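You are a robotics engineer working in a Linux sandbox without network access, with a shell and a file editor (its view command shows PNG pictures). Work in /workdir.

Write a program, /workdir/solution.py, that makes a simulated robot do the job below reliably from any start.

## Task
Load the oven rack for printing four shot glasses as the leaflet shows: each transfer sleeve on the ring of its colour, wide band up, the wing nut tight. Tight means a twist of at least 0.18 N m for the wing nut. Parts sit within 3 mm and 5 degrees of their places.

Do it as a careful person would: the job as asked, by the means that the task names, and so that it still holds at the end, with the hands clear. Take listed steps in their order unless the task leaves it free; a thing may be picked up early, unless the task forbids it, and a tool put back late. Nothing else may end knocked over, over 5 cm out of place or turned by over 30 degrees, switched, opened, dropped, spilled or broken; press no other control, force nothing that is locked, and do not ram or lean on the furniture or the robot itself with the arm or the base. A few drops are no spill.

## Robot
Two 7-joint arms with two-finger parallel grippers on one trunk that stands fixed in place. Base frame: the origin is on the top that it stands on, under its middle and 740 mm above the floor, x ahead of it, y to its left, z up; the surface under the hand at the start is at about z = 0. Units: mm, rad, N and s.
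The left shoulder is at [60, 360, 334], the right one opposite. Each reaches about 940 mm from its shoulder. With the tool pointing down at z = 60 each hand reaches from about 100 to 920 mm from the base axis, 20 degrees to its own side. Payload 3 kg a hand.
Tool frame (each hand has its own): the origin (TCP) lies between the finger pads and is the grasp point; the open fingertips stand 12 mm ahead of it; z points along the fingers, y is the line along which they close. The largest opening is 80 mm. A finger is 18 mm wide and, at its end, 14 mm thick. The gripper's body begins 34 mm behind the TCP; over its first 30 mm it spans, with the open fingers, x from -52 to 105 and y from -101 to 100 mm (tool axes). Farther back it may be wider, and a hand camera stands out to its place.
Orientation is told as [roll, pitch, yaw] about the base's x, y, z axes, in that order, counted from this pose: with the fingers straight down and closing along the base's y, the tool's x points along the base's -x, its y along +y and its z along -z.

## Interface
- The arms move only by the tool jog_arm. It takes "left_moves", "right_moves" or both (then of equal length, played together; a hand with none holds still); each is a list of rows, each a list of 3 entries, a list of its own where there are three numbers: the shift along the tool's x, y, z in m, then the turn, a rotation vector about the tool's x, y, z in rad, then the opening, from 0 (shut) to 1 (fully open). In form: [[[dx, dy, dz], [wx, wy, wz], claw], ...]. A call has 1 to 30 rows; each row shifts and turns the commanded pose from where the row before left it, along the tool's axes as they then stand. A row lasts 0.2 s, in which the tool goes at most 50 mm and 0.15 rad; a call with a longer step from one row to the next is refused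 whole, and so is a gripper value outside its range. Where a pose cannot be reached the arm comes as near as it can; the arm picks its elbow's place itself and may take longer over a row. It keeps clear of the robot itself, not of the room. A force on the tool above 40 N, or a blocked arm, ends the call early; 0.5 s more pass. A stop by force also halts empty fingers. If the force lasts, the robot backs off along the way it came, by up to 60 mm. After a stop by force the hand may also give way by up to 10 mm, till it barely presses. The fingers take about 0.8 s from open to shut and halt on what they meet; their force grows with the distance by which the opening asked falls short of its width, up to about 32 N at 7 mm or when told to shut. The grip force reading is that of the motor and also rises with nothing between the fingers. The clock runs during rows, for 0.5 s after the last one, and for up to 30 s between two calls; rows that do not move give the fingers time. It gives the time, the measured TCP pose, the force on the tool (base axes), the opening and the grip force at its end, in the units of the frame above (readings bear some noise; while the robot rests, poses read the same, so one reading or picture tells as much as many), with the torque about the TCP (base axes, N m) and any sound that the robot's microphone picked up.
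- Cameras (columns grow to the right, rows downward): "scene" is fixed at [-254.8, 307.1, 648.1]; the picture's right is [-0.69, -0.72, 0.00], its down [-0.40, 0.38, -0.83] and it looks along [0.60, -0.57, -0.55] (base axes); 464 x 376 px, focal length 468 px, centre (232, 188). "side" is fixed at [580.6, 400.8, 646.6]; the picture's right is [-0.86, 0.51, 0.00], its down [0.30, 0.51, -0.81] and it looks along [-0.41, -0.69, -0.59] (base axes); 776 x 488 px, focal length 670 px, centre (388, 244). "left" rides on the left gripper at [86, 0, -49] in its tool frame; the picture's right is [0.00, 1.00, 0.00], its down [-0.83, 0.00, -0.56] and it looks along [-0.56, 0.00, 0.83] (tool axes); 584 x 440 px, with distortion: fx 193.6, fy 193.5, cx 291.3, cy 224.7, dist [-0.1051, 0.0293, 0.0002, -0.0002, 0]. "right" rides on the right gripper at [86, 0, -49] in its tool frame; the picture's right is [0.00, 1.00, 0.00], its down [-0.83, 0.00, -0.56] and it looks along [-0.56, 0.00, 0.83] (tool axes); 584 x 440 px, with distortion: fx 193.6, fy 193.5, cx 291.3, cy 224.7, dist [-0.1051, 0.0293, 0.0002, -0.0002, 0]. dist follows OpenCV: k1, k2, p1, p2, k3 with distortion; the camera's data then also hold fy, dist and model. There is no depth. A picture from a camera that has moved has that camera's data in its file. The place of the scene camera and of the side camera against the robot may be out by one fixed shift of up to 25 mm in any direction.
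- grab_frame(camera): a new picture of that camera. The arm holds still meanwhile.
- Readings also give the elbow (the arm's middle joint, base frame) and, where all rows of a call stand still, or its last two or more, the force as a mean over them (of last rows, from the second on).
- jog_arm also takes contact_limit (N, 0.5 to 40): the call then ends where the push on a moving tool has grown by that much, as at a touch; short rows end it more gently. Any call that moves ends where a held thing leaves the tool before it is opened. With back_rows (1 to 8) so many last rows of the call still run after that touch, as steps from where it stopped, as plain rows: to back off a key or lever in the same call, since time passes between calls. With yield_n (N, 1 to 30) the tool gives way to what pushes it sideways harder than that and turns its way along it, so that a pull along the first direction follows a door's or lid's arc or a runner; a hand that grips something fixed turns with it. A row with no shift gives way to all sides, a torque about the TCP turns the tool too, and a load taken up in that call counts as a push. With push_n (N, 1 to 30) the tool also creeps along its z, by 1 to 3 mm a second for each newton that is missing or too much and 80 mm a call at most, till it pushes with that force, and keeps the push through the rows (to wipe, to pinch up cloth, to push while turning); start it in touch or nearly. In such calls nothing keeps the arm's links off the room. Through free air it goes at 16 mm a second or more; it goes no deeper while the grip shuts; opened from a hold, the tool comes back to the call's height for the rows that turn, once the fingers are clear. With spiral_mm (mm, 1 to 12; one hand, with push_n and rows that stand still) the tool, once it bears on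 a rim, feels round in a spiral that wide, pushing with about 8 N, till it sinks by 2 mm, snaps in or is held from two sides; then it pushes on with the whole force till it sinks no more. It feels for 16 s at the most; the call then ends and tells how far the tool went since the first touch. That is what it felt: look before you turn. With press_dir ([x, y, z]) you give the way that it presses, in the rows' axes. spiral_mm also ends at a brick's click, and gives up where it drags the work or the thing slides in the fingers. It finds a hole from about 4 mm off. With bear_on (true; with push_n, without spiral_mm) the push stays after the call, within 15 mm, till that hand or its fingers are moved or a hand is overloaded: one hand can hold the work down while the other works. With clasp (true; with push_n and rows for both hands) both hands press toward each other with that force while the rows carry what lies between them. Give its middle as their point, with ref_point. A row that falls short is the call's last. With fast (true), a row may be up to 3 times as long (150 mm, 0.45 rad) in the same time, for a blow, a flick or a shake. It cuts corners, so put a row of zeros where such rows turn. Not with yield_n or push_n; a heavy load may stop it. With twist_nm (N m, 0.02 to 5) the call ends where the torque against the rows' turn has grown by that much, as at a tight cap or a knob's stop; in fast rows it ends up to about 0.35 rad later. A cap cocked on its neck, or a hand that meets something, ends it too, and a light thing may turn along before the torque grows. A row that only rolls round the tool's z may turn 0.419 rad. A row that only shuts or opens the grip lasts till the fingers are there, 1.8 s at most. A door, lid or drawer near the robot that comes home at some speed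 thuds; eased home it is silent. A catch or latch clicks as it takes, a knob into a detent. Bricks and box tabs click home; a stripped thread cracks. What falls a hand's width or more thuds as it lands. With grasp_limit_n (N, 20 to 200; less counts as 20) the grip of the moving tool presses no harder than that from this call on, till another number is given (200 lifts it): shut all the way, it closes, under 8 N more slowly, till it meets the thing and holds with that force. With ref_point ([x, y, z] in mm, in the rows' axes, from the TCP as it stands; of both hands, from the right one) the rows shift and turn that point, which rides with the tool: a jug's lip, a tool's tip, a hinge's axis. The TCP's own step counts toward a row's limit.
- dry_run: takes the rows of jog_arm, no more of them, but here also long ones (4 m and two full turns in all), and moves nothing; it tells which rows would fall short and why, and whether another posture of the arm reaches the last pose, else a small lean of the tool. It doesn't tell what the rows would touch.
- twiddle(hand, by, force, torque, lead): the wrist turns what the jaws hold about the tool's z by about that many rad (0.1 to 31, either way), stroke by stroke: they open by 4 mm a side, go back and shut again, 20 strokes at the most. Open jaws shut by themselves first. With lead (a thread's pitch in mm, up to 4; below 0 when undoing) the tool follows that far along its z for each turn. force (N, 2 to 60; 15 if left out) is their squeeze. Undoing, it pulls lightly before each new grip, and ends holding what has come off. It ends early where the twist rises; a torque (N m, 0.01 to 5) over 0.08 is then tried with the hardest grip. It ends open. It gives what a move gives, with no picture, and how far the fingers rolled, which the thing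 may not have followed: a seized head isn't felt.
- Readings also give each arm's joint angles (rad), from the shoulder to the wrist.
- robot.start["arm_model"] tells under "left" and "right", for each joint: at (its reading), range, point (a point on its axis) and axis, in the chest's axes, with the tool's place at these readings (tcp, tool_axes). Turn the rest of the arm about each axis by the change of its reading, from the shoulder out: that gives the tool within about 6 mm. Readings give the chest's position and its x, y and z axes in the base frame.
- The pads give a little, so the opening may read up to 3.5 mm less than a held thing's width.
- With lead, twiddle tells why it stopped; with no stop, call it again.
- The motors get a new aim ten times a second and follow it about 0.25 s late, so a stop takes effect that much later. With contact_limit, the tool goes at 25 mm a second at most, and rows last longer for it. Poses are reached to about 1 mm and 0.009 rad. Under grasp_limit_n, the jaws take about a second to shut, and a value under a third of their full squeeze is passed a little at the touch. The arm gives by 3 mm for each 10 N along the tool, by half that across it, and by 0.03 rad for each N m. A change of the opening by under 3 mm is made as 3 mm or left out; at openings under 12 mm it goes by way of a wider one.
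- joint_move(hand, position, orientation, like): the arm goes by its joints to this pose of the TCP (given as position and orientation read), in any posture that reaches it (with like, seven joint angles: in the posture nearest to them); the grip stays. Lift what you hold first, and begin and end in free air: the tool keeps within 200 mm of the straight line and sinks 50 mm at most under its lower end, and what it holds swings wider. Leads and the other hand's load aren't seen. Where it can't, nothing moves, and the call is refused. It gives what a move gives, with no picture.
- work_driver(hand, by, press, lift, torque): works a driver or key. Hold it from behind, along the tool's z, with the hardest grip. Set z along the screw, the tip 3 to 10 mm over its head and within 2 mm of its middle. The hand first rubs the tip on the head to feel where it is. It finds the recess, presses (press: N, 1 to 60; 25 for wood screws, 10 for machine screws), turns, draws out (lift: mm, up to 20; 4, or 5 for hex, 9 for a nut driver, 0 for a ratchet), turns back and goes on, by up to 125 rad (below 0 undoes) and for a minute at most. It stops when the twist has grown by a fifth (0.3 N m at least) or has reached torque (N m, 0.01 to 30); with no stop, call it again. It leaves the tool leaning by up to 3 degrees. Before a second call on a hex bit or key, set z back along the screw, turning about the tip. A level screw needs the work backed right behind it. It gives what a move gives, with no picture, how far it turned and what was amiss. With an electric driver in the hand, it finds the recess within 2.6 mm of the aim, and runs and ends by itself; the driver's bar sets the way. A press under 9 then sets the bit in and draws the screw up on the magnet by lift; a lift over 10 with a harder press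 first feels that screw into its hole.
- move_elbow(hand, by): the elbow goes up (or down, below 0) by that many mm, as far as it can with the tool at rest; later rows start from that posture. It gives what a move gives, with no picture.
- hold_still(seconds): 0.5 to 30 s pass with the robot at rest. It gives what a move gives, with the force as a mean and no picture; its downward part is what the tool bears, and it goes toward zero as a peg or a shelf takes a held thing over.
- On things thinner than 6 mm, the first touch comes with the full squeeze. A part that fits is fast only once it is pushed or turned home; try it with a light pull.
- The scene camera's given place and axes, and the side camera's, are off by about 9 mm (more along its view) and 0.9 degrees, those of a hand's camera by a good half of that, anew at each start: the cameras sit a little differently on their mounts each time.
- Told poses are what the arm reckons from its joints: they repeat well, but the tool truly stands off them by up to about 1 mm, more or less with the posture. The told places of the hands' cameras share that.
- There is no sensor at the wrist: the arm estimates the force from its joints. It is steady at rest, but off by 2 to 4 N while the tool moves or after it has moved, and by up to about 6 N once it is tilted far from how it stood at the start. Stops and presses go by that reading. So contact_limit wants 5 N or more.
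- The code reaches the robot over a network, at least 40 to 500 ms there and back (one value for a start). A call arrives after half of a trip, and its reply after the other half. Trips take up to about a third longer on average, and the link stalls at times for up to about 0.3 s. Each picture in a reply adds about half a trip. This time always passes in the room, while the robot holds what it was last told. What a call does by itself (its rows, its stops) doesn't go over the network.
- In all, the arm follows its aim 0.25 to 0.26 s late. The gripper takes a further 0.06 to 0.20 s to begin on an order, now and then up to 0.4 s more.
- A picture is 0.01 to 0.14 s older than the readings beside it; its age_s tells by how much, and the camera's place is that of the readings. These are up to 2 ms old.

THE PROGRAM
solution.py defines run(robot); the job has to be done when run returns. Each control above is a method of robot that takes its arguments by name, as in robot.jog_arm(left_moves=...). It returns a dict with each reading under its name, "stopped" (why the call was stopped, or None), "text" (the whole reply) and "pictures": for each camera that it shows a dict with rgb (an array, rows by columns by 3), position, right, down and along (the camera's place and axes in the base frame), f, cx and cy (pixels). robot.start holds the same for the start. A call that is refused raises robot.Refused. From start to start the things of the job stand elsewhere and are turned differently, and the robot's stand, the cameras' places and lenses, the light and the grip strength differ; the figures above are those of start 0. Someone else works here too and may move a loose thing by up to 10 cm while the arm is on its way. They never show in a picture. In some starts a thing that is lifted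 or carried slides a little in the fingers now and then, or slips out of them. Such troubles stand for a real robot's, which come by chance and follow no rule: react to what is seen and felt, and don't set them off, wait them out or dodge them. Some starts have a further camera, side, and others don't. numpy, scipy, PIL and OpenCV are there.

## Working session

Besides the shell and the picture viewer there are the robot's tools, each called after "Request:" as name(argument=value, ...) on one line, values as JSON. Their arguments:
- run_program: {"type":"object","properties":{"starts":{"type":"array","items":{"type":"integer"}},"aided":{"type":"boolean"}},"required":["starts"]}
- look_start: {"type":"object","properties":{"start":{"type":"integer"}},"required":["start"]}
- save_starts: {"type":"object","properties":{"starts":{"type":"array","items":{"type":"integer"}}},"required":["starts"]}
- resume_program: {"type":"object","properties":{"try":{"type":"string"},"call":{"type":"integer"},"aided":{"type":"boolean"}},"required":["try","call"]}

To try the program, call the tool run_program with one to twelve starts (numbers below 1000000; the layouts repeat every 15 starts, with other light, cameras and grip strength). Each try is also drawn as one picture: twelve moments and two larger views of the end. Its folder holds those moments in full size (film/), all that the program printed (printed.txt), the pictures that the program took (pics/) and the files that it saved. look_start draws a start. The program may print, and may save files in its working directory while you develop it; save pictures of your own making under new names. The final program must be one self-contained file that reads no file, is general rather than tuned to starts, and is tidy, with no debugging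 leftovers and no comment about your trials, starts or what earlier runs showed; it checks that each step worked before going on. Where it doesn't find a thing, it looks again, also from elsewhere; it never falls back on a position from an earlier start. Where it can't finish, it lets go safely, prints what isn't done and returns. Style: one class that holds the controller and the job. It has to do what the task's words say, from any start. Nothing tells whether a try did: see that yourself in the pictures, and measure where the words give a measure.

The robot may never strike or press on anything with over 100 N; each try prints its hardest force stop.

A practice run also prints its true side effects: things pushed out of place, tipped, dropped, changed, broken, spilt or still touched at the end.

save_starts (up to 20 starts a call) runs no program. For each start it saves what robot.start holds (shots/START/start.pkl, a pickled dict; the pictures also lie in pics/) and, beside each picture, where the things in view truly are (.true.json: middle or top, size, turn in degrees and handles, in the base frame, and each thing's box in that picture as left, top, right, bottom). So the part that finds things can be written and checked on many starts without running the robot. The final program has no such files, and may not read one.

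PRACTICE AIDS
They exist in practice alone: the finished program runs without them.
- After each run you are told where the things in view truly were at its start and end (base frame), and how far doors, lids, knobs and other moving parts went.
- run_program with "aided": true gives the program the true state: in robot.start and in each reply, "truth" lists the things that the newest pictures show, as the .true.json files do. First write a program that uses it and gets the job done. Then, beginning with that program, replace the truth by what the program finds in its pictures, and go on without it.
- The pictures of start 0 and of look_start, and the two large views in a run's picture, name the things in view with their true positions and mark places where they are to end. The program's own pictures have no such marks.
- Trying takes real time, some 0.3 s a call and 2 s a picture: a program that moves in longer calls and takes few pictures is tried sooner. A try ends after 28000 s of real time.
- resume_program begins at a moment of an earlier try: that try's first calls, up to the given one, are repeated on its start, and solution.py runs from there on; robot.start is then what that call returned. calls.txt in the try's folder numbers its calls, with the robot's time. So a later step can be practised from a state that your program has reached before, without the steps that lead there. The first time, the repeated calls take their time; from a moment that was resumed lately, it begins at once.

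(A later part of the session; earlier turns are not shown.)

```bash
cd /workdir; ls -la src dev runs | head -80; cat src/a_head.py src/b_math.py
```

```text
dev:
total 204
drwxr-xr-x 2 agent agent 4096 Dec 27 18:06 .
drwxr-xr-x 9 agent agent 4096 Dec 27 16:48 ..
-rw-r--r-- 1 agent agent 2428 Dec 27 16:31 base.py
-rw-r--r-- 1 agent agent 4283 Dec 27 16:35 base2.py
-rw-r--r-- 1 agent agent 3326 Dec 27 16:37 body.py
-rw-r--r-- 1 agent agent  410 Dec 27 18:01 build.py
-rw-r--r-- 1 agent agent  322 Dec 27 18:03 data.py
-rw-r--r-- 1 agent agent 1233 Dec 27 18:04 dbg1.py
-rw-r--r-- 1 agent agent  487 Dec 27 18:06 dbg2.py
-rw-r--r-- 1 agent agent  977 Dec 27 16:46 ev0.py
-rw-r--r-- 1 agent agent  958 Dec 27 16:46 ev1.py
-rw-r--r-- 1 agent agent 1909 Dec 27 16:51 ev2.py
-rw-r--r-- 1 agent agent 1357 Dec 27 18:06 feas.py
-rw-r--r-- 1 agent agent 2225 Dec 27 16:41 fit0.py
-rw-r--r-- 1 agent agent 4755 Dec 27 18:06 hook.py
-rw-r--r-- 1 agent agent 2887 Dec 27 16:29 kin.py
-rw-r--r-- 1 agent agent 1293 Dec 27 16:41 m1.py
-rw-r--r-- 1 agent agent  467 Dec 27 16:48 mkx.py
-rw-r--r-- 1 agent agent 1219 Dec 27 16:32 mont.py
-rw-r--r-- 1 agent agent 1683 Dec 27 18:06 off.py
-rw-r--r-- 1 agent agent 4948 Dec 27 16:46 plan0.py
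-rw-r--r-- 1 agent agent 1469 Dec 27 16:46 plan1.py
-rw-r--r-- 1 agent agent  609 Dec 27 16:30 reach.py
-rw-r--r-- 1 agent agent  607 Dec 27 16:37 reach2.py
-rw-r--r-- 1 agent agent  700 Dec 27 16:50 show.py
-rw-r--r-- 1 agent agent  979 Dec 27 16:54 t1.py
-rw-r--r-- 1 agent agent  634 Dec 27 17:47 v1.py
-rw-r--r-- 1 agent agent  891 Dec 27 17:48 v2.py
-rw-r--r-- 1 agent agent  819 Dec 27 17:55 v3.py
-rw-r--r-- 1 agent agent 1059 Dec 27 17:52 v4.py
-rw-r--r-- 1 agent agent 1283 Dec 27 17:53 v5.py
-rw-r--r-- 1 agent agent  645 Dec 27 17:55 v6.py
-rw-r--r-- 1 agent agent 1435 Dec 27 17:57 v7.py
-rw-r--r-- 1 agent agent  860 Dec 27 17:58 v8.py
-rw-r--r-- 1 agent agent 1160 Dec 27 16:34 vis0.py
-rw-r--r-- 1 agent agent 1779 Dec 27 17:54 voff.py
-rw-r--r-- 1 agent agent 1787 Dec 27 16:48 x1.py
-rw-r--r-- 1 agent agent 1602 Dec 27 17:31 x10.py
-rw-r--r-- 1 agent agent 2652 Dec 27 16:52 x2.py
-rw-r--r-- 1 agent agent 2525 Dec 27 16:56 x3.py
-rw-r--r-- 1 agent agent 1834 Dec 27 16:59 x4.py
-rw-r--r-- 1 agent agent 2187 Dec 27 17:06 x5.py
-rw-r--r-- 1 agent agent 1547 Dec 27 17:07 x6.py
-rw-r--r-- 1 agent agent  212 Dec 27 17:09 x7.py
-rw-r--r-- 1 agent agent  477 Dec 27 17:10 x8.py
-rw-r--r-- 1 agent agent  562 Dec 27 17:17 x9.py
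-rw-r--r-- 1 agent agent 4439 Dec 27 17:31 xbase.py

runs:
total 132
drwxr-xr-x 33 agent agent 4096 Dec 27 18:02 .
drwxr-xr-x  9 agent agent 4096 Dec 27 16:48 ..
drwxr-xr-x  3 agent agent 4096 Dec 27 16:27 002_start1
drwxr-xr-x  4 agent agent 4096 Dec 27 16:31 003_start0
drwxr-xr-x  4 agent agent 4096 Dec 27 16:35 004_start6
drwxr-xr-x  4 agent agent 4096 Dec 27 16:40 005_start0
drwxr-xr-x  4 agent agent 4096 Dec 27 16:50 006_start0
drwxr-xr-x  4 agent agent 4096 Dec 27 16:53 007_start0
drwxr-xr-x  4 agent agent 4096 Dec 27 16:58 008_start0
drwxr-xr-x  4 agent agent 4096 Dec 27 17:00 009_start0
drwxr-xr-x  4 agent agent 4096 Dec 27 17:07 010_start0
drwxr-xr-x  4 agent agent 4096 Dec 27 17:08 011_start0
drwxr-xr-x  4 agent agent 4096 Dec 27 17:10 012_start0
drwxr-xr-x  4 agent agent 4096 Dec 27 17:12 013_start0
drwxr-xr-x  4 agent agent 4096 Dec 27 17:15 014_start0
drwxr-xr-x  4 agent agent 4096 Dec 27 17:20 015_start0
drwxr-xr-x  4 agent agent 4096 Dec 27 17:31 016_start0
drwxr-xr-x  4 agent agent 4096 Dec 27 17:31 016_start11
drwxr-xr-x  4 agent agent 4096 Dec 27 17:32 017_start1
drwxr-xr-x  4 agent agent 4096 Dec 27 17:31 017_start2
drwxr-xr-x  4 agent agent 4096 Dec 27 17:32 017_start3
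drwxr-xr-x  4 agent agent 4096 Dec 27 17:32 017_start4
drwxr-xr-x  4 agent agent 4096 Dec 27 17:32 017_start5
drwxr-xr-x  4 agent agent 4096 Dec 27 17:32 017_start6
drwxr-xr-x  4 agent agent 4096 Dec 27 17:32 017_start7
drwxr-xr-x  4 agent agent 4096 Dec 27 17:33 018_start10
drwxr-xr-x  4 agent agent 4096 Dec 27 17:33 018_start12
drwxr-xr-x  4 agent agent 4096 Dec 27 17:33 018_start13
"""Loads the oven rack: glasses, transfer sleeves, wraps, hold-down cross, wing nut.

Lengths are in mm, angles in rad, places in the base frame.
"""
from copy import copy
from types import SimpleNamespace

import cv2
import numpy as np
from scipy.spatial import cKDTree
from scipy.spatial.transform import Rotation

# The right arm. The left one is its mirror image in y, at the same joint angles.
SIDE = {'right': 1., 'left': -1.}
OTHER = {'right': 'left', 'left': 'right'}
SHOULDER = np.array([60., -360., 334.])
UPPER_ARM = np.array([82.5, 0., 316.])
FOREARM = np.array([-82.5, 0., 384.])
WRIST_TO_TCP = np.array([-88., 0., 207.])
JOINT_LOW = np.array([-2.862, -1.728, -2.862, .105, -2.862, -.576, -3.648])
JOINT_HIGH = np.array([2.862, 1.728, 2.862, 3.037, 2.862, 3.124, 2.077])
PARKED = np.array([0., -.6, 0., 2., 0., 2.2, 0.])
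AWAY = np.array([0., -.7, 0., 1.5, 0., 2., 0.])
DOWN = np.diag([-1., 1., -1.])
UP = np.array([0., 0., 1.])

# Each link as runs of balls in its own frame: first ball, last ball (x, y, z, radius), count.
LINKS = [np.vstack([np.linspace(*run) for run in link]) for link in (
    [((0, 0, -320, 72), (0, 0, -215, 58), 4), ((-80, 0, -300, 75), (-30, 0, -260, 62), 2)],
    [((0, 0, -190, 56), (0, 0, -110, 56), 3), ((0, -20, -75, 56), (0, -72, 0, 57), 4),
     ((0, -40, 0, 56), (0, 0, 0, 56), 2)],
    [((0, 0, 190, 56), (0, 0, 110, 56), 3), ((0, 20, 75, 56), (0, 72, 0, 57), 4)],
    [((0, 0, 235, 56), (82.5, 56, 316, 56), 4)],
    [((0, -56, 0, 56), (0, -10, 0, 56), 2), ((-30, -35, 30, 56), (-82.5, 0, 120, 56), 4)],
    [((0, 0, -240, 56), (0, 20, -195, 50), 2), ((0, 55, -160, 40), (0, 88, -60, 36), 4),
     ((0, 80, 0, 50), (0, 55, 0, 50), 2)],
    [((0, 0, 0, 50), (-88, 0, 0, 50), 4), ((-88, 0, -52, 46), (-88, 0, 25, 46), 3)],
    [((0, 0, -130, 46), (0, -60, -122, 25), 2), ((0, -72, -85, 31), (0, 75, -85, 31), 6),
     ((0, -77, -60, 25), (0, 77, -60, 25), 7), ((-37, 0, -62, 19), (-30, 0, -75, 24), 2),
     ((50, 0, -80, 10), (88, 0, -60, 20), 2)])]
PALM = np.vstack([np.linspace((x, -92, -42, 8.5), (x, 92, -42, 8.5), 13) for x in (-10, 10)]
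                 + [np.linspace((-47, -12, -48, 6), (-47, 12, -48, 6), 3)])
FINGER = np.array([(-4, 7, 6, 7), (4, 7, 6, 7), (0, 8, -5, 9), (0, 14, -17, 10), (0, 17, -29, 10)], float)
MAST = np.vstack([np.linspace((0, 0, 90, 40), (-150, 0, 790, 45), 14), [(0, 0, 30, 60), (55, 0, 105, 40), (-145, 0, 920, 90)]])
PADS = np.array([0., 0., 5.])
EYE = np.array([86., 0., -49.])
NO_BALLS = np.zeros((0, 4))

# The rack in its own frame.
PLATE, PLATE_HALF, RING_RADIUS, PEG_TOP, ROD_TOP = 8., 85., 36.8, 38., 118.
PEGS = {'blue': (43., 43.), 'green': (43., -43.), 'orange': (-43., 43.), 'pink': (-43., -43.)}
ROD_HOLD, RACK_PLAY = 106., 40.

# Seeing: the part of the picture above the gripper's body, the searched area, and chroma by colour.
FRAME = np.array([584., 408.])
AREA, CELL = (-20., 700., -760., 80.), 1.5
TINTS = {'blue': (-.48, .48), 'green': (-.67, -.25), 'orange': (.58, -.42), 'pink': (.72, .38), 'brass': (.25, -.8)}

# Places of the hand camera (x, y, z) with the hand's yaw and pitch in degrees; those for the rack count from it.
HIGH_STATIONS = [(330, -430, 450, 0, 5), (270, -340, 450, 0, 8), (330, -250, 450, 0, 5), (290, -110, 450, 0, 10),
                 (240, -160, 420, 50, 34), (290, -290, 420, 0, 34), (390, -370, 420, 0, 32), (280, -450, 420, -35, 34)]
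RACK_STATIONS = [(30, -40, 260, -45, 40), (90, 0, 250, 0, 52), (10, 0, 230, 0, 30), (30, 50, 260, 55, 40)]
SPARE_STATIONS = [(230, -480, 300, 0, 34), (390, -480, 300, 0, 34), (420, -340, 300, 0, 34), (400, -200, 300, 0, 34),
                  (230, -170, 300, 45, 34)]
UNSEEN = np.array([(x, y, 50, 110 if x < 600 else 290) for x in range(180, 720, 90) for y in range(-640, 100, 90)], float)


def sort(height, radius, hold, opening, width, entry, seat, **more):
    """A sort of part. hold: the pads' height on it; entry, release, seat: heights of its foot on the rack."""
    usual = dict(aside=0., squeeze=0., release=seat, fold=24)
    return SimpleNamespace(height=height, radius=radius, hold=hold, opening=opening, width=width,
                           entry=entry, seat=seat, **{**usual, **more})


SORTS = {
    'glass': sort(80., 19., 70., 54., 37.3, PEG_TOP, PLATE),
    'sleeve': sort(74., 20.5, 66., 56., 41., 88., PLATE, squeeze=39.5),
    'wrap': sort(64., 26., 58., 18., 6.3, 88., PLATE, aside=24., release=46.),
    'cross': sort(16., 13., 16., 40., 25., ROD_TOP, 88., fold=4),
    'nut': sort(22., 9., 11., 34., 17., ROD_TOP, 111., fold=2)}


class Unfinished(Exception):
    """The job cannot go on."""


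def turn(axis, angle):
    """Rotation matrices about the x (0), y (1) or z (2) axis."""
    angle = np.asarray(angle, float)
    i, j = (axis + 1) % 3, (axis + 2) % 3
    matrix = np.zeros(angle.shape + (3, 3))
    matrix[..., axis, axis] = 1
    matrix[..., i, i] = matrix[..., j, j] = np.cos(angle)
    matrix[..., j, i] = np.sin(angle)
    matrix[..., i, j] = -np.sin(angle)
    return matrix


def attitude(yaw, pitch):
    """Tool axes that close level; a positive pitch brings the hand camera over the TCP."""
    return turn(2, yaw) @ turn(1, pitch) @ DOWN


def apply(matrix, vector):
    return (matrix @ np.asarray(vector, float)[..., None])[..., 0]


def inverse(matrix):
    return np.swapaxes(matrix, -1, -2)


def fold(angle, period=2 * np.pi):
    return (angle + period / 2) % period - period / 2


def length(vector):
    return np.linalg.norm(vector, axis=-1)


def link_frames(q):
    """Axes and origin of the right arm's stand, six links and tool."""
    axes = [np.broadcast_to(np.eye(3), q.shape[:-1] + (3, 3))]
    for joint in range(7):
        axes.append(axes[-1] @ turn(2 - joint % 2, q[..., joint]))
    shoulder = np.broadcast_to(SHOULDER, q.shape[:-1] + (3,))
    elbow = shoulder + apply(axes[3], UPPER_ARM)
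    wrist = elbow + apply(axes[4], FOREARM)
    tcp = wrist + apply(axes[6], WRIST_TO_TCP)
    return list(zip(axes, [shoulder] * 4 + [elbow, wrist, wrist, tcp]))


def tool_pose(hand, q):
    mirror = np.diag([1, SIDE[hand], 1])
    axes, tcp = link_frames(q)[7]
    return tcp @ mirror, mirror @ axes @ mirror


def joint_angles(hand, tcp, axes, q7, wrist_branch, shoulder_branch):
    """Closed-form inverse kinematics; also the distance to the nearest joint limit (-1: no solution)."""
    mirror = np.diag([1, SIDE[hand], 1])
    axes6 = mirror @ axes @ mirror @ turn(2, -q7)
    span = tcp @ mirror - apply(axes6, WRIST_TO_TCP) - SHOULDER
    upper, fore = length(UPPER_ARM), length(FOREARM)
    bend = ((span ** 2).sum(-1) - upper ** 2 - fore ** 2) / (2 * upper * fore)
    q4 = np.arccos(np.clip(bend, -1, 1)) + np.arccos(UPPER_ARM[2] / upper) + np.arccos(FOREARM[2] / fore)
    span4, span6 = apply(turn(1, -q4), UPPER_ARM) + FOREARM, apply(inverse(axes6), span)
    tip = span4[..., 2] / np.hypot(span6[..., 0], span6[..., 2])
    q6 = np.arctan2(-span6[..., 0], span6[..., 2]) + wrist_branch * np.arccos(np.clip(tip, -1, 1))
    q6 = fold(q6 - 1.3) + 1.3
    span5 = apply(turn(1, q6), span6)
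    q5 = fold(np.arctan2(span4[..., 1], span4[..., 0]) - np.arctan2(span5[..., 1], span5[..., 0]))
    axes3 = axes6 @ turn(1, -q6) @ turn(2, -q5) @ turn(1, -q4)
    q1 = np.arctan2(shoulder_branch * axes3[..., 1, 2], shoulder_branch * axes3[..., 0, 2])
    q2 = shoulder_branch * np.arccos(np.clip(axes3[..., 2, 2], -1, 1))
    q3 = np.arctan2(shoulder_branch * axes3[..., 2, 1], -shoulder_branch * axes3[..., 2, 0])
    q = np.stack(np.broadcast_arrays(q1, q2, q3, q4, q5, q6, q7), -1)
    slack = np.minimum(q - JOINT_LOW, JOINT_HIGH - q).min(-1)
    return q, np.where((abs(bend) < 1) & (abs(tip) < 1), slack, -1)


def placed(balls, axes, origin):
    centres = balls[..., :3] @ inverse(axes) + origin[..., None, :]
    return np.concatenate([centres, np.broadcast_to(balls[..., 3:], centres.shape[:-1] + (1,))], -1)


def arm_balls(hand, q):
    return [placed(balls, *frame) * [1, SIDE[hand], 1, 1] for balls, frame in zip(LINKS, link_frames(q))]


def hand_balls(hand, opening):
    finger = FINGER + [0, opening / 2, 0, 0]
    return np.vstack([LINKS[7] * [1, SIDE[hand], 1, 1], PALM, finger, finger * [1, -1, 1, 1]])


def ball_gap(first, second):
    """The least distance between two sets of balls."""
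    a, b = first[..., :3], second[..., :3]
    square = (a * a).sum(-1)[..., :, None] + (b * b).sum(-1)[..., None, :] - 2 * a @ inverse(b)
    return (np.sqrt(np.maximum(square, 0)) - first[..., :, None, 3] - second[..., None, :, 3]).min((-1, -2))


def post_gap(balls, posts):
    """The least distance between balls and upright posts (x, y, radius, top)."""
    balls, posts = balls.astype(np.float32), posts.astype(np.float32)
    beside = np.hypot(balls[..., None, 0] - posts[:, 0], balls[..., None, 1] - posts[:, 1]) - posts[:, 2]
    above = balls[..., None, 2] - posts[:, 3]
    gap = np.hypot(np.maximum(beside, 0), np.maximum(above, 0)) + np.minimum(np.maximum(beside, above), 0)
    return (gap.min(-1, initial=1e3) - balls[..., 3]).min(-1)


def heading(yaw):
    return np.stack([np.cos(yaw), np.sin(yaw), np.zeros_like(yaw)], -1)


def part_balls(name):
    """A part as balls in its own frame, which has its origin at the foot."""
    if name == 'cross':
        return np.array([(0, 0, 6, 14)] + [(*heading(arm * np.pi / 2)[:2] * reach, 1, 9)
                                           for arm in range(4) for reach in (22, 36, 50, 64)])
    if name == 'nut':
        return np.array([(-14, 0, 14, 8), (0, 0, 9, 10), (14, 0, 14, 8)], float)
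    height, radius = SORTS[name].height, SORTS[name].radius
    return np.linspace((0, 0, .6 * radius, radius), (0, 0, height - radius, radius), 4)


def thing(name, foot, yaw=0., colour=False, seat=None):
    """A part or the rack. seat: the ring or rod that it sits on."""
    return SimpleNamespace(name=name, foot=np.array(foot, float), yaw=yaw, axes=turn(2, yaw), colour=colour, seat=seat)


def put(item, foot, axes):
    item.foot, item.axes, item.yaw = foot, axes, np.arctan2(axes[1, 0] - axes[0, 1], axes[0, 0] + axes[1, 1])
```

```bash
cd /workdir; cat src/b_see.py src/c_init.py
```

```text
def project(view, points):
    """The pixels of points; those behind the camera land far outside the picture."""
    local = (points - view.eye) @ view.axes
    depth = np.maximum(local[..., 2], .01)
    x, y = local[..., 0] / depth, local[..., 1] / depth
    k1, k2, p1, p2, k3 = view.dist
    square = np.minimum(x * x + y * y, 4.5)
    gain = 1 + square * (k1 + square * (k2 + square * k3)) + 2 * (p1 * y.clip(-3, 3) + p2 * x.clip(-3, 3))
    flat = np.stack([x * gain + p2 * square, y * gain + p1 * square], -1)
    return (flat * view.focal + view.centre).clip(-9e3, 9e3)


def sample(image, pixels):
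    """The image's values at pixels; zero outside it."""
    grid = pixels.reshape(-1, pixels.shape[-2], 2).astype(np.float32)
    return cv2.remap(image, grid, None, cv2.INTER_LINEAR).reshape(pixels.shape[:-1] + image.shape[2:])


def shadowed(eye, points, balls):
    """Which points lie behind one of the balls."""
    rays, centres = points - eye, balls[:, :3] - eye
    far = length(rays)[..., None]
    along = np.minimum(rays / far @ centres.T, far)
    return (((centres ** 2).sum(1) - along * (2 * rays / far @ centres.T - along) < balls[:, 3] ** 2) & (along > 0)).any(-1)


def chroma(rgb):
    shade = np.log(rgb + 8)
    return shade[..., [0, 2]] - shade[..., 1:2]


def likeness(tint, name):
    """How near chroma values come to a named colour: 0 to 1."""
    own = np.array(TINTS[name], np.float32)
    along = tint @ own / length(own)
    aside = tint[..., 0] * own[1] / length(own) - tint[..., 1] * own[0] / length(own)
    return np.clip(along / length(own) / .4 - .5, 0, 1) * np.exp(-(aside / (.28 * np.maximum(along, .05))) ** 2 / 2)


def edge_field(rgb, floor):
    """Edge strength (0 to 1) with the doubled angle of its normal, as two channels."""
    shade = np.log(rgb + 20)
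    dx, dy = (cv2.Sobel(shade, cv2.CV_32F, axis, 1 - axis, scale=1 / 8) for axis in (0, 1))
    tensor = cv2.GaussianBlur(np.dstack([(dx * dx - dy * dy).sum(2), 2 * (dx * dy).sum(2), (dx * dx + dy * dy).sum(2)]),
                              (0, 0), .8)
    return tensor[..., :2] / (tensor[..., 2:] + floor ** 2)


def circle(radius, z, centre=(0, 0), count=48):
    return heading(np.arange(count) * 2 * np.pi / count) * radius + (*centre, z)


def slab(corners, normal):
    return np.vstack([np.add(corners, normal), np.subtract(corners, normal)]).astype(float)


def shape(solids, rims=(), bore=None):
    """solids: convex point sets; rims: closed lines on top; bore: the upper and lower rim of a tube."""
    return SimpleNamespace(solids=solids, rims=list(rims), bore=bore)


def tube(inner, outer, height):
    return shape([np.vstack([circle(outer, 0), circle(outer, height)])], [circle(outer, height)],
                 (circle(inner, height), circle(inner, 0)))


BAR = [(x * reach, y * half, 1.5) for reach, half in ((66, 9), (69.5, 7.5), (71, 4)) for x in (-1, 1) for y in (-1, 1)]
WING = [(7, 0, 3), (13, 0, 5), (19, 0, 12), (20, 0, 18), (17, 0, 22), (12, 0, 21), (7, 0, 14)]
SHAPES = {
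    'glass': shape([np.vstack([circle(19, 0), circle(19, 78), circle(17.5, 80)])], [circle(18.5, 79.4)]),
    'sleeve': tube(19.9, 20.4, 74),
    'wrap': tube(22, 26, 64),
    'cross': shape([slab(BAR, (0, 0, 1.5)), slab(BAR, (0, 0, 1.5))[:, [1, 0, 2]], np.vstack([circle(13, 0), circle(13, 16)])],
                   [circle(13, 16), circle(5, 16)]),
    'nut': shape([np.vstack([circle(9, 0), circle(9, 14)]), slab(WING, (0, 1.5, 0)), slab(WING, (0, 1.5, 0)) * (-1, 1, 1)],
                 [circle(9, 14), circle(4.3, 14)]),
    'rack': shape([], [circle(RING_RADIUS, PLATE, peg) for peg in PEGS.values()])}


def outline(name, eye, spacing):
    """Points along the edges of a shape that show from an eye, and their tangents, in the shape's frame."""
    form = SHAPES[name]
    gaze = np.linalg.svd([eye - (0, 0, 20)])[2]

    def flat(points):
        local = (points - eye) @ gaze.T
        return local[:, 1:] / abs(local[:, :1])

    def along(corners):
        closed = np.vstack([corners, corners[:1]])
        run = np.r_[0, np.cumsum(length(np.diff(flat(closed), axis=0)))]
        at = np.linspace(0, run[-1], max(int(run[-1] / spacing), 8), endpoint=False)
        before, after = (np.stack([np.interp((at + step) % run[-1], run, line) for line in closed.T], 1)
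                         for step in (-spacing / 3, spacing / 3))
        return np.hstack([(before + after) / 2, after - before])

    def depth(points, corners):
        """How far inside the corners' outline the points appear."""
        hull = cv2.convexHull(flat(corners).astype(np.float32))[:, 0].astype(float)
        sides = np.roll(hull, -1, 0) - hull
        inward = sides[:, ::-1] * (-1, 1) / (length(sides)[:, None] + 1e-12)
        return (flat(points[:, :3]) @ inward.T - (hull * inward).sum(1)).min(1)

    edges = []
    for solid in form.solids:
        edge = along(solid[cv2.convexHull(flat(solid).astype(np.float32), returnPoints=False)[:, 0]])
        for other in form.solids:
            edge = edge[(depth(edge, other) < -spacing / 4) | (other is solid)]
        edges.append(edge)
    for rim in form.rims:
        edge = along(rim)
        edges.append(edge[depth(edge, form.solids[0]) > spacing] if len(form.solids) == 1 else edge)
    if form.bore:
        top, foot = map(along, form.bore)
        edges += [top[depth(top, form.solids[0]) > spacing], foot[depth(foot, form.bore[0]) > spacing]]
    edges = np.vstack(edges)
    return edges[:, :3], edges[:, 3:] / length(edges[:, 3:])[:, None]


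def edge_offsets(view, points, tangents, reach):
    """Searches across an outline for edges: their pixels, the normals and the edges' strengths (0 to 1)."""
    pixels = project(view, points)
    ahead = project(view, points + .1 * tangents) - pixels
    ahead /= length(ahead)[:, None] + 1e-9
    normals = ahead[:, ::-1] * (1, -1)
    steps = np.arange(-reach - 1.5, reach + 1.6, .5)
    across = pixels[:, None] + steps[:, None] * normals[:, None]
    profile = np.mean([sample(view.rgb, across + side * ahead[:, None]) for side in (-1.2, 0, 1.2)], 0)
    slope = length((profile[:, 3:] - profile[:, :-3]) / (profile.mean(1, keepdims=True) + 20)) / 1.5
    steps = (steps[3:] + steps[:-3])[1:-1] / 2
    left, middle, right = slope[:, :-2], slope[:, 1:-1], slope[:, 2:]
    merit = np.sqrt(middle) * np.exp(-(steps / reach) ** 2) * (middle >= np.maximum(left, right))
    best = np.arange(len(points)), merit.argmax(1)
    left, middle, right = left[best], middle[best], right[best]
    offset = steps[best[1]] + np.clip((left - right) / (left - 2 * middle + right - 1e-9) / 4, -.25, .25)
    strength = (merit[best] > 0) * middle ** 4 / (middle ** 4 + (1.3 * view.floor) ** 4)
    return pixels + offset[:, None] * normals, normals, strength


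def in_sight(view, points, blockers=NO_BALLS):
    inside = (abs(project(view, points) - FRAME / 2) < FRAME / 2 - 4).all(-1)
    return inside & ~shadowed(view.eye, points, np.vstack([view.robot, blockers]))


def remount(view, mount):
    """The view from where the camera truly sits: shifted (mm) and turned (0.01 rad) off its told place."""
    eye, axes = view.told
    return SimpleNamespace(**{**vars(view), 'eye': eye + axes @ mount[:3],
                              'axes': axes @ Rotation.from_rotvec(mount[3:] / 100).as_matrix()})


def match(sights, spread, reaches):
    """Fits outlines to the edges in pictures; gives the parameters and the share of the outlines that is borne out.

    sights: (shape, blockers, stage), where stage(parameters) gives a view and the shape's foot and axes.
    spread: how far from zero each parameter is expected. reaches: the search width of each round, in pixels.
    """
    params, steps = np.zeros(len(spread)), np.eye(len(spread)) * .01

    def misses(at, stage, points, pixels, normals):
        view, foot, axes = stage(at)
        return ((project(view, foot + points @ axes.T) - pixels) * normals).sum(1)

    for reach in reaches:
        miss, slope, strength = [np.zeros(0)], [np.zeros((0, len(spread)))], [np.zeros(0)]
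        for name, blockers, stage in sights:
            view, foot, axes = stage(params)
            points, tangents = outline(name, (view.eye - foot) @ axes, .01)
            seen = in_sight(view, foot + points @ axes.T, blockers)
            if seen.sum() > 5:
                *edges, weight = edge_offsets(view, foot + points[seen] @ axes.T, tangents[seen] @ axes.T, reach)
                miss.append(misses(params, stage, points[seen], *edges))
                slope.append(np.stack([misses(params + step, stage, points[seen], *edges) - miss[-1]
                                       for step in steps], 1) / .01)
                strength.append(weight)
        miss, slope, strength = map(np.concatenate, (miss, slope, strength))
        prior, change = .5 / np.square(spread), np.zeros(len(spread))
        for scale in np.geomspace(reach, reach / 4, 6):
            weighted = slope.T * strength / (1 + ((miss + slope @ change) / scale) ** 2) ** 2
            change = -np.linalg.solve(weighted @ slope + np.diag(prior), weighted @ miss + prior * params)
        params = params + change
    return params, (strength * np.exp(-(miss + slope @ change) ** 2 / .8)).sum() / (len(miss) + 15)


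def table_points(z, step=1):
    grid = np.mgrid[AREA[0]:AREA[1]:CELL * step, AREA[2]:AREA[3]:CELL * step]
    return np.stack([*grid, np.full(grid.shape[1:], z)], -1)


def from_above(view, z):
    """The picture laid on the level plane at a height, and how much it counts at each cell."""
    rgb = sample(view.rgb, project(view, table_points(z)))
    coarse = table_points(z, 4) + (1.5 * CELL, 1.5 * CELL, 0)
    weight = in_sight(view, coarse) * (300 / length(coarse - view.eye)).clip(0, 1.4) ** 2
    return rgb, cv2.resize(cv2.erode(weight.astype(np.float32), None), rgb.shape[1::-1])


def blend(layers):
    """The weighted mean of (layer, weight) pairs."""
    return sum(layer * weight[..., None] for layer, weight in layers) / (sum(weight for _, weight in layers) + .05)[..., None]


def disc(inner, outer):
    reach = int(outer / CELL) + 1
    away = np.hypot(*np.mgrid[-reach:reach + 1, -reach:reach + 1]) * CELL
    kernel = ((away >= inner) & (away < outer)).astype(np.float32)
    return kernel / kernel.sum()


def peaks(score, count, apart):
    """The places (x, y, 0) and cells of the highest scores that lie apart."""
    score, places = score.copy(), table_points(0)
    for _ in range(count):
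        cell = np.unravel_index(score.argmax(), score.shape)
        yield places[cell], cell
        score[length(places - places[cell]) < apart] = -9


def stereo(view, others):
    """The points of one picture whose depth the other pictures agree on."""
    across, down = np.mgrid[-1.6:1.6:.0065, -1.1:1.1:.0065]
    rays = np.stack([across, down, np.ones_like(down)], -1)
    lens = np.linalg.inv([[0, .0065, -1.6], [.0065, 0, -1.1], [0, 0, 1]])

    def detail(source):
        points = source.eye + 150 * rays @ source.axes.T
        shade = sample(np.log(source.rgb.mean(2) + 20), project(source, points))
        seen = cv2.resize(in_sight(source, points[::4, ::4]).astype(np.float32), shade.shape[::-1])
        shade -= cv2.GaussianBlur(shade, (0, 0), 2)
        power = cv2.blur(shade * shade, (7, 7)) + (.25 * source.floor) ** 2
        return np.dstack([shade / np.sqrt(power), cv2.erode(seen, np.ones((7, 7)))]).astype(np.float32)

    own, layers = detail(view), [detail(other) for other in others]
    depths, scores = 1 / np.arange(1 / 800, 1 / 130, 3.5e-5), []
    for depth in depths:
        total = 0
        for other, layer in zip(others, layers):
            onto = other.axes.T @ (view.axes + np.outer(view.eye - other.eye, UP) / depth)
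            layer = cv2.warpPerspective(layer, lens @ onto @ np.linalg.inv(lens), own.shape[1::-1],
                                        flags=cv2.INTER_LINEAR | cv2.WARP_INVERSE_MAP)
            total = total + np.dstack([layer[..., 0] * own[..., 0] * layer[..., 1], layer[..., 1]])
        scores.append(cv2.blur(total[..., 0] / np.maximum(total[..., 1], 2), (7, 7))[::2, ::2])
    scores = np.array(scores)
    best = scores.argmax(0)
    rival = np.where(abs(np.arange(len(depths))[:, None, None] - best) > 3, scores, 0).max(0)
    sure = (scores.max(0) > np.maximum(.5, rival + .18)) & (own[::2, ::2, 1] > .99)
    return view.eye + (rays[::2, ::2][sure] * depths[best[sure], None]) @ view.axes.T


class RackLoader:
    """The controller and the job."""

    def __init__(self, robot):
        self.robot, self.now = robot, robot.start
        self.opening = {hand: 80. for hand in SIDE}
        self.load = {hand: NO_BALLS for hand in SIDE}
        self.random = np.random.default_rng(0)
        self.mount = np.zeros(6)
        self.rack, self.parts, self.clutter, self.wall = None, [], UNSEEN, -570.
        self.home, self.held = None, None
```

```bash
cd /workdir; cat src/d_move.py
```

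```text
    # ---- readings and plain moves ----

    def pose(self, hand):
        axes = Rotation.from_euler('xyz', self.now[hand + '_orientation']).as_matrix() @ DOWN
        return np.array(self.now[hand + '_position']), axes

    def joints(self, hand):
        return np.array(self.now[hand + '_joint angles'])

    def jog(self, hand, rows, **options):
        """Plays rows of (shift in mm, turn); False if the call was stopped."""
        claw = min(self.opening[hand] / 80, 1.)
        rows = [[(np.asarray(shift) / 1000).tolist(), np.asarray(spin, float).tolist(), claw] for shift, spin in rows]
        self.now = self.robot.jog_arm(**{hand + '_moves': rows}, **options)
        return not self.now['stopped']

    def line(self, hand, tcp, axes=None, step=20., **options):
        """Moves the TCP straight to a pose; False if the move was stopped."""
        start, start_axes = self.pose(hand)
        spin = np.zeros(3) if axes is None else Rotation.from_matrix(start_axes.T @ axes).as_rotvec()
        count = int(np.clip(np.ceil(max(length(tcp - start) / step, length(spin) / .12)), 1, 30))
        steps = [start_axes @ Rotation.from_rotvec(spin * row / count).as_matrix() for row in range(count)]
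        return self.jog(hand, [((tcp - start) @ at / count, spin / count) for at in steps], **options)

    def grip(self, hand, opening, **options):
        """Drives the fingers to an opening and returns the width that they reach."""
        self.opening[hand] = opening
        self.jog(hand, [(np.zeros(3), np.zeros(3))], **options)
        return self.now[hand + '_width']

    # ---- planning ----

    def on_rack(self, x, y, z):
        return self.rack.foot + turn(2, self.rack.yaw) @ (x, y, z)

    def posts(self, *left_out):
        """All that stands on the table, as upright posts."""
        if self.rack is None:
            return self.clutter
        posts = [(*self.on_rack(0, 0, 0)[:2], 6, ROD_TOP)]
        posts += [(*self.on_rack(*peg, 0)[:2], 15.5, PEG_TOP) for peg in PEGS.values()]
        posts += [(*self.on_rack(x, y, 0)[:2], 20, PLATE) for x in np.linspace(-68, 68, 7) for y in (-68, 68)]
        posts += [(*self.on_rack(x, y, 0)[:2], 20, PLATE) for y in np.linspace(-45, 45, 5) for x in (-68, 68)]
        for part in self.parts:
            if not any(part is other for other in left_out):
                balls = placed(part_balls(part.name), part.axes, part.foot)
                posts += [(x, y, radius, z + (radius if z > 2 else 4)) for x, y, z, radius in balls]
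        return np.vstack([posts, self.clutter])

    def room_gap(self, balls, posts):
        near = posts[posts[:, 3] > (balls[..., 2] - balls[..., 3]).min() - 40]
        wall = (np.minimum(balls[..., 1] - self.wall, balls[..., 2] + 8) - balls[..., 3]).min(-1)
        return np.minimum(wall, post_gap(balls, near))

    def arm_ease(self, hand, q, posts):
        """How well the links keep off the robot and the room: 1 is ample, 0 touches."""
        links = arm_balls(hand, q)
        other = np.vstack(arm_balls(OTHER[hand], self.joints(OTHER[hand])) + [MAST])
        robot = np.minimum(ball_gap(np.concatenate(links[:3], -2), np.concatenate(links[5:], -2)),
                           ball_gap(np.concatenate(links[3:], -2), other))
        elbow = self.room_gap(np.concatenate(links[2:5], -2), posts)
        wrist = self.room_gap(np.concatenate(links[5:7], -2), posts)
        return np.minimum.reduce([(robot - 12) / 20, (elbow - 30) / 40, (wrist - 5) / 25])

    def postures(self, hand, points, axes, opening, posts, sweep=0.):
        """For each tool attitude, the ease of a stroke through its points, and the posture at the first.

        sweep: a roll about the tool's z that has to be possible at the last point.
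        """
        points = points.transpose(1, 0, 2)
        reach = length(posts[:, :2] - points[0, :, :2].mean(0)) - posts[:, 2]
        fine = np.concatenate([points[:1]] + [np.linspace(a, b, 4)[1:] for a, b in zip(points, points[1:])])
        hand_ease = self.room_gap(placed(hand_balls(hand, opening), axes, fine), posts[reach < 260]).min(0) / 8
        ease, best = np.full(len(axes), -1.), np.zeros((len(axes), 7))
        rolls = np.arange(JOINT_LOW[6] + .05, JOINT_HIGH[6], .12)
        branches = [grid.ravel() for grid in np.meshgrid(rolls, [1, -1], [1, -1])]
        for index in np.nonzero(hand_ease > 0)[0]:
            q, slack = joint_angles(hand, points[:, index, None], axes[index], *branches)
            swing = abs(np.diff(q, axis=0)).max((0, 2), initial=0)
            if sweep:
                rolled = q[-1] + np.linspace(0, SIDE[hand] * sweep, 9)[:, None, None] * np.eye(7)[6]
                q = np.concatenate([q, rolled])
                slack = np.concatenate([slack, np.minimum(rolled - JOINT_LOW, JOINT_HIGH - rolled).min(-1)])
            valid = (slack.min(0) > .02) & (swing < .8) & (abs(q[0, :, 0]) < 2.2)
            if valid.any():
                q, slack = q[:, valid], slack[:, valid]
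                each = np.minimum(slack / .15, self.arm_ease(hand, q, posts[reach < 400])).min(0)
                each = np.minimum(each, min(hand_ease[index], 1.4)) - .04 * length(q[0] - self.joints(hand))
                ease[index], best[index] = each.max(), q[0, each.argmax()]
        return ease, best

    def strokes(self, part, hold, heights, yaws, posts):
        """The best way in to a part's place for each tool yaw: (ease, hover posture, hover place of the foot).

        heights: of the foot at the hover, where it starts straight down, and at the end.
        """
        sort, axes = SORTS[part.name], attitude(yaws, hold.pitch)
        to_tcp = sort.hold * UP + hold.side * sort.aside * axes[..., 1] - apply(axes, PADS)
        around = posts[length(posts[:, :2] - part.foot[:2]) > 8]
        load = placed(part_balls(part.name), part.axes, np.zeros(3))
        best = None
        for out in (40, 0, 80):
            feet = np.tile([[*part.foot[:2], z] for z in heights], (len(yaws), 1, 1))
            feet[:, 0] += out * heading(yaws)
            ease, q = self.postures('right', feet + to_tcp[:, None], axes, sort.opening, around)
            gaps = post_gap(placed(load, np.eye(3), np.linspace(feet[:, 1], feet[:, 0], 6)), around)
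            ease[gaps.min(0) < np.minimum(gaps[0] - 1, 8)] = -1
            found = [ease, q, feet[:, 0]]
            better = np.nonzero(ease > best[0] + .1)[0] if best else ()
            best = best or found
            for kept, new in zip(best, found):
                kept[list(better)] = new[list(better)]
            if (best[0] > .8).sum() > 3:
                break
        return best

    def plan_transfer(self, part, goal, *left_out):
        """One hold that suits both the part's place and the goal, with the ways in to both; or None."""
        sort, posts, best = SORTS[part.name], self.posts(part, *left_out), None
        steps = np.arange(24)
        yaws = [end.yaw + steps * np.pi / 12 for end in (part, goal)]
        fits = (steps[:, None] - steps) % (24 // sort.fold) == 0
        if part.name == 'nut':
            fits = (steps[:, None] % 12 == 0) & (steps % (1 if goal.seat else 12) == 0)
        heights = [(max(105, 165 - sort.hold), end.foot[2] + 25, end.foot[2]) for end in (part, goal)]
        if goal.seat:
            heights[1] = (max(105, sort.entry + 30), sort.entry + 8, sort.release)
        for rank, pitch in enumerate(np.radians([34, 42, 26, 50, 15, 58, 0, 66])):
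            for side in (1, -1) if sort.aside else (0,):
                hold = SimpleNamespace(pitch=pitch, side=side)
                pick = self.strokes(part, hold, heights[0], yaws[0], posts)
                if pick[0].max() <= 0:
                    continue
                place = self.strokes(goal, hold, heights[1], yaws[1], posts)
                worst = np.minimum(pick[0][:, None], place[0])
                both = np.where(fits, worst + .05 * (pick[0][:, None] + place[0]), -9)
                i, j = np.unravel_index(both.argmax(), both.shape)
                hold.ease = worst[i, j] - .04 * rank
                if worst[i, j] > 0 and (best is None or hold.ease > best.ease):
                    hold.pick, hold.place = [
                        SimpleNamespace(yaw=yaw[k], ease=way[0][k], q=way[1][k], hover=way[2][k])
                        for yaw, way, k in zip(yaws, (pick, place), (i, j))]
                    best = hold
            if best and best.ease > .55 - .04 * rank:
                break
        return best

    def plan_rack_shift(self):
        """A nearby free place for the rack at which the arms reach all of it well."""
        loose = [placed(part_balls(part.name), part.axes, part.foot) for part in self.parts if not part.seat]
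        discs = np.vstack([balls[:, [0, 1, 3]] for balls in loose] + [self.clutter[:, :3]])
        pegs = np.array([self.on_rack(*peg, 0)[:2] for peg in PEGS.values()]) - self.rack.foot[:2]

        def gaps(xy):
            beyond = abs((discs[:, :2] - xy) @ turn(2, self.rack.yaw)[:2, :2]) - PLATE_HALF
            return length(np.maximum(beyond, 0)) - discs[:, 2]

        def worth(xy):
            return (min(length(xy + pegs - SHOULDER[:2]).min(), 175) - .2 * length(xy - self.rack.foot[:2])
                    - max(length(xy - SHOULDER[:2] * (1, -1)) - 792, 0))

        here, least = self.rack.foot[:2], np.minimum(gaps(self.rack.foot[:2]) - .5, 6)
        grid = np.mgrid[-RACK_PLAY:RACK_PLAY + 1:4, -RACK_PLAY:RACK_PLAY + 1:4].reshape(2, -1).T
        places = [xy for xy in self.home + grid[length(grid) <= RACK_PLAY]
                  if all((gaps(at) > least).all() for at in np.linspace(here, xy, 4))]
        best = max(places + [here], key=worth)
        return best if worth(best) > worth(here) + 8 else None

    def travel_ease(self, hand, q, posts):
        balls = np.vstack([hand_balls(hand, self.opening[hand]), self.load[hand]])
        tcp, axes = tool_pose(hand, q)
        balls = placed(balls, axes, tcp)
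        height = (balls[..., 2] - balls[..., 3]).min(-1)
        return np.minimum.reduce([self.arm_ease(hand, q, posts), self.room_gap(balls, posts) / 25,
                                  (height - 70) / 50, (-axes[..., 2, 2] - .2) * 4])

    def route(self, hand, goal, posts):
        """A few joint-space corners that lead to the goal posture, or None."""
        start = self.joints(hand)
        floor = min(.8, self.travel_ease(hand, np.array([start, goal]), posts).min() - .15)

        def free(a, b):
            q = np.linspace(a, b, int(length(b - a) / .04) + 2)
            if (self.travel_ease(hand, q[::-5], posts) < floor).any():
                return False
            away = np.minimum(length(q - start), length(q - goal))
            return (self.travel_ease(hand, q, posts) >= np.minimum(floor + away, .8)).all()

        if free(start, goal):
            return [goal]
        trees = [[[start]], [[goal]]]
        for attempt in range(1500):
            grown, met = trees[attempt % 2], trees[1 - attempt % 2]
            aim = start + (goal - start) * self.random.random() + self.random.normal(0, .3 + attempt / 600, 7)
            aim = np.clip(aim, JOINT_LOW + .1, JOINT_HIGH - .1)
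            branch = min(grown, key=lambda way: length(way[-1] - aim))
            aim = branch[-1] + (aim - branch[-1]) * min(1, .7 / length(aim - branch[-1]))
            if not free(branch[-1], aim):
                continue
            grown.append(branch + [aim])
            facing = min(met, key=lambda way: length(way[-1] - aim))
            if free(aim, facing[-1]):
                way = (grown[-1] + facing[::-1])[::1 - 2 * (attempt % 2)]
                corners, at = [], 0
                while at < len(way) - 1:
                    at = next(to for to in range(len(way) - 1, at, -1) if to == at + 1 or free(way[at], way[to]))
                    corners.append(way[at])
                return corners
        return None

    def swing(self, hand, goal, depth=0):
        """One straight move in joint space, in halves if the robot will not make it whole."""
        tcp, axes = tool_pose(hand, goal)
        try:
            self.now = self.robot.joint_move(hand=hand, position=tcp.tolist(), like=goal.tolist(),
                                             orientation=Rotation.from_matrix(axes @ DOWN).as_euler('xyz').tolist())
        except self.robot.Refused:
            middle = (self.joints(hand) + goal) / 2
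            return depth < 2 and self.swing(hand, middle, depth + 1) and self.swing(hand, goal, depth + 1)
        return not self.now['stopped']

    def travel(self, hand, goal):
        """Takes the arm, with what it holds, to a posture around all that is known."""
        for _ in range(3):
            corners = self.route(hand, goal, self.posts())
            if corners is not None and all(self.swing(hand, corner) for corner in corners):
                return True
        return False
```

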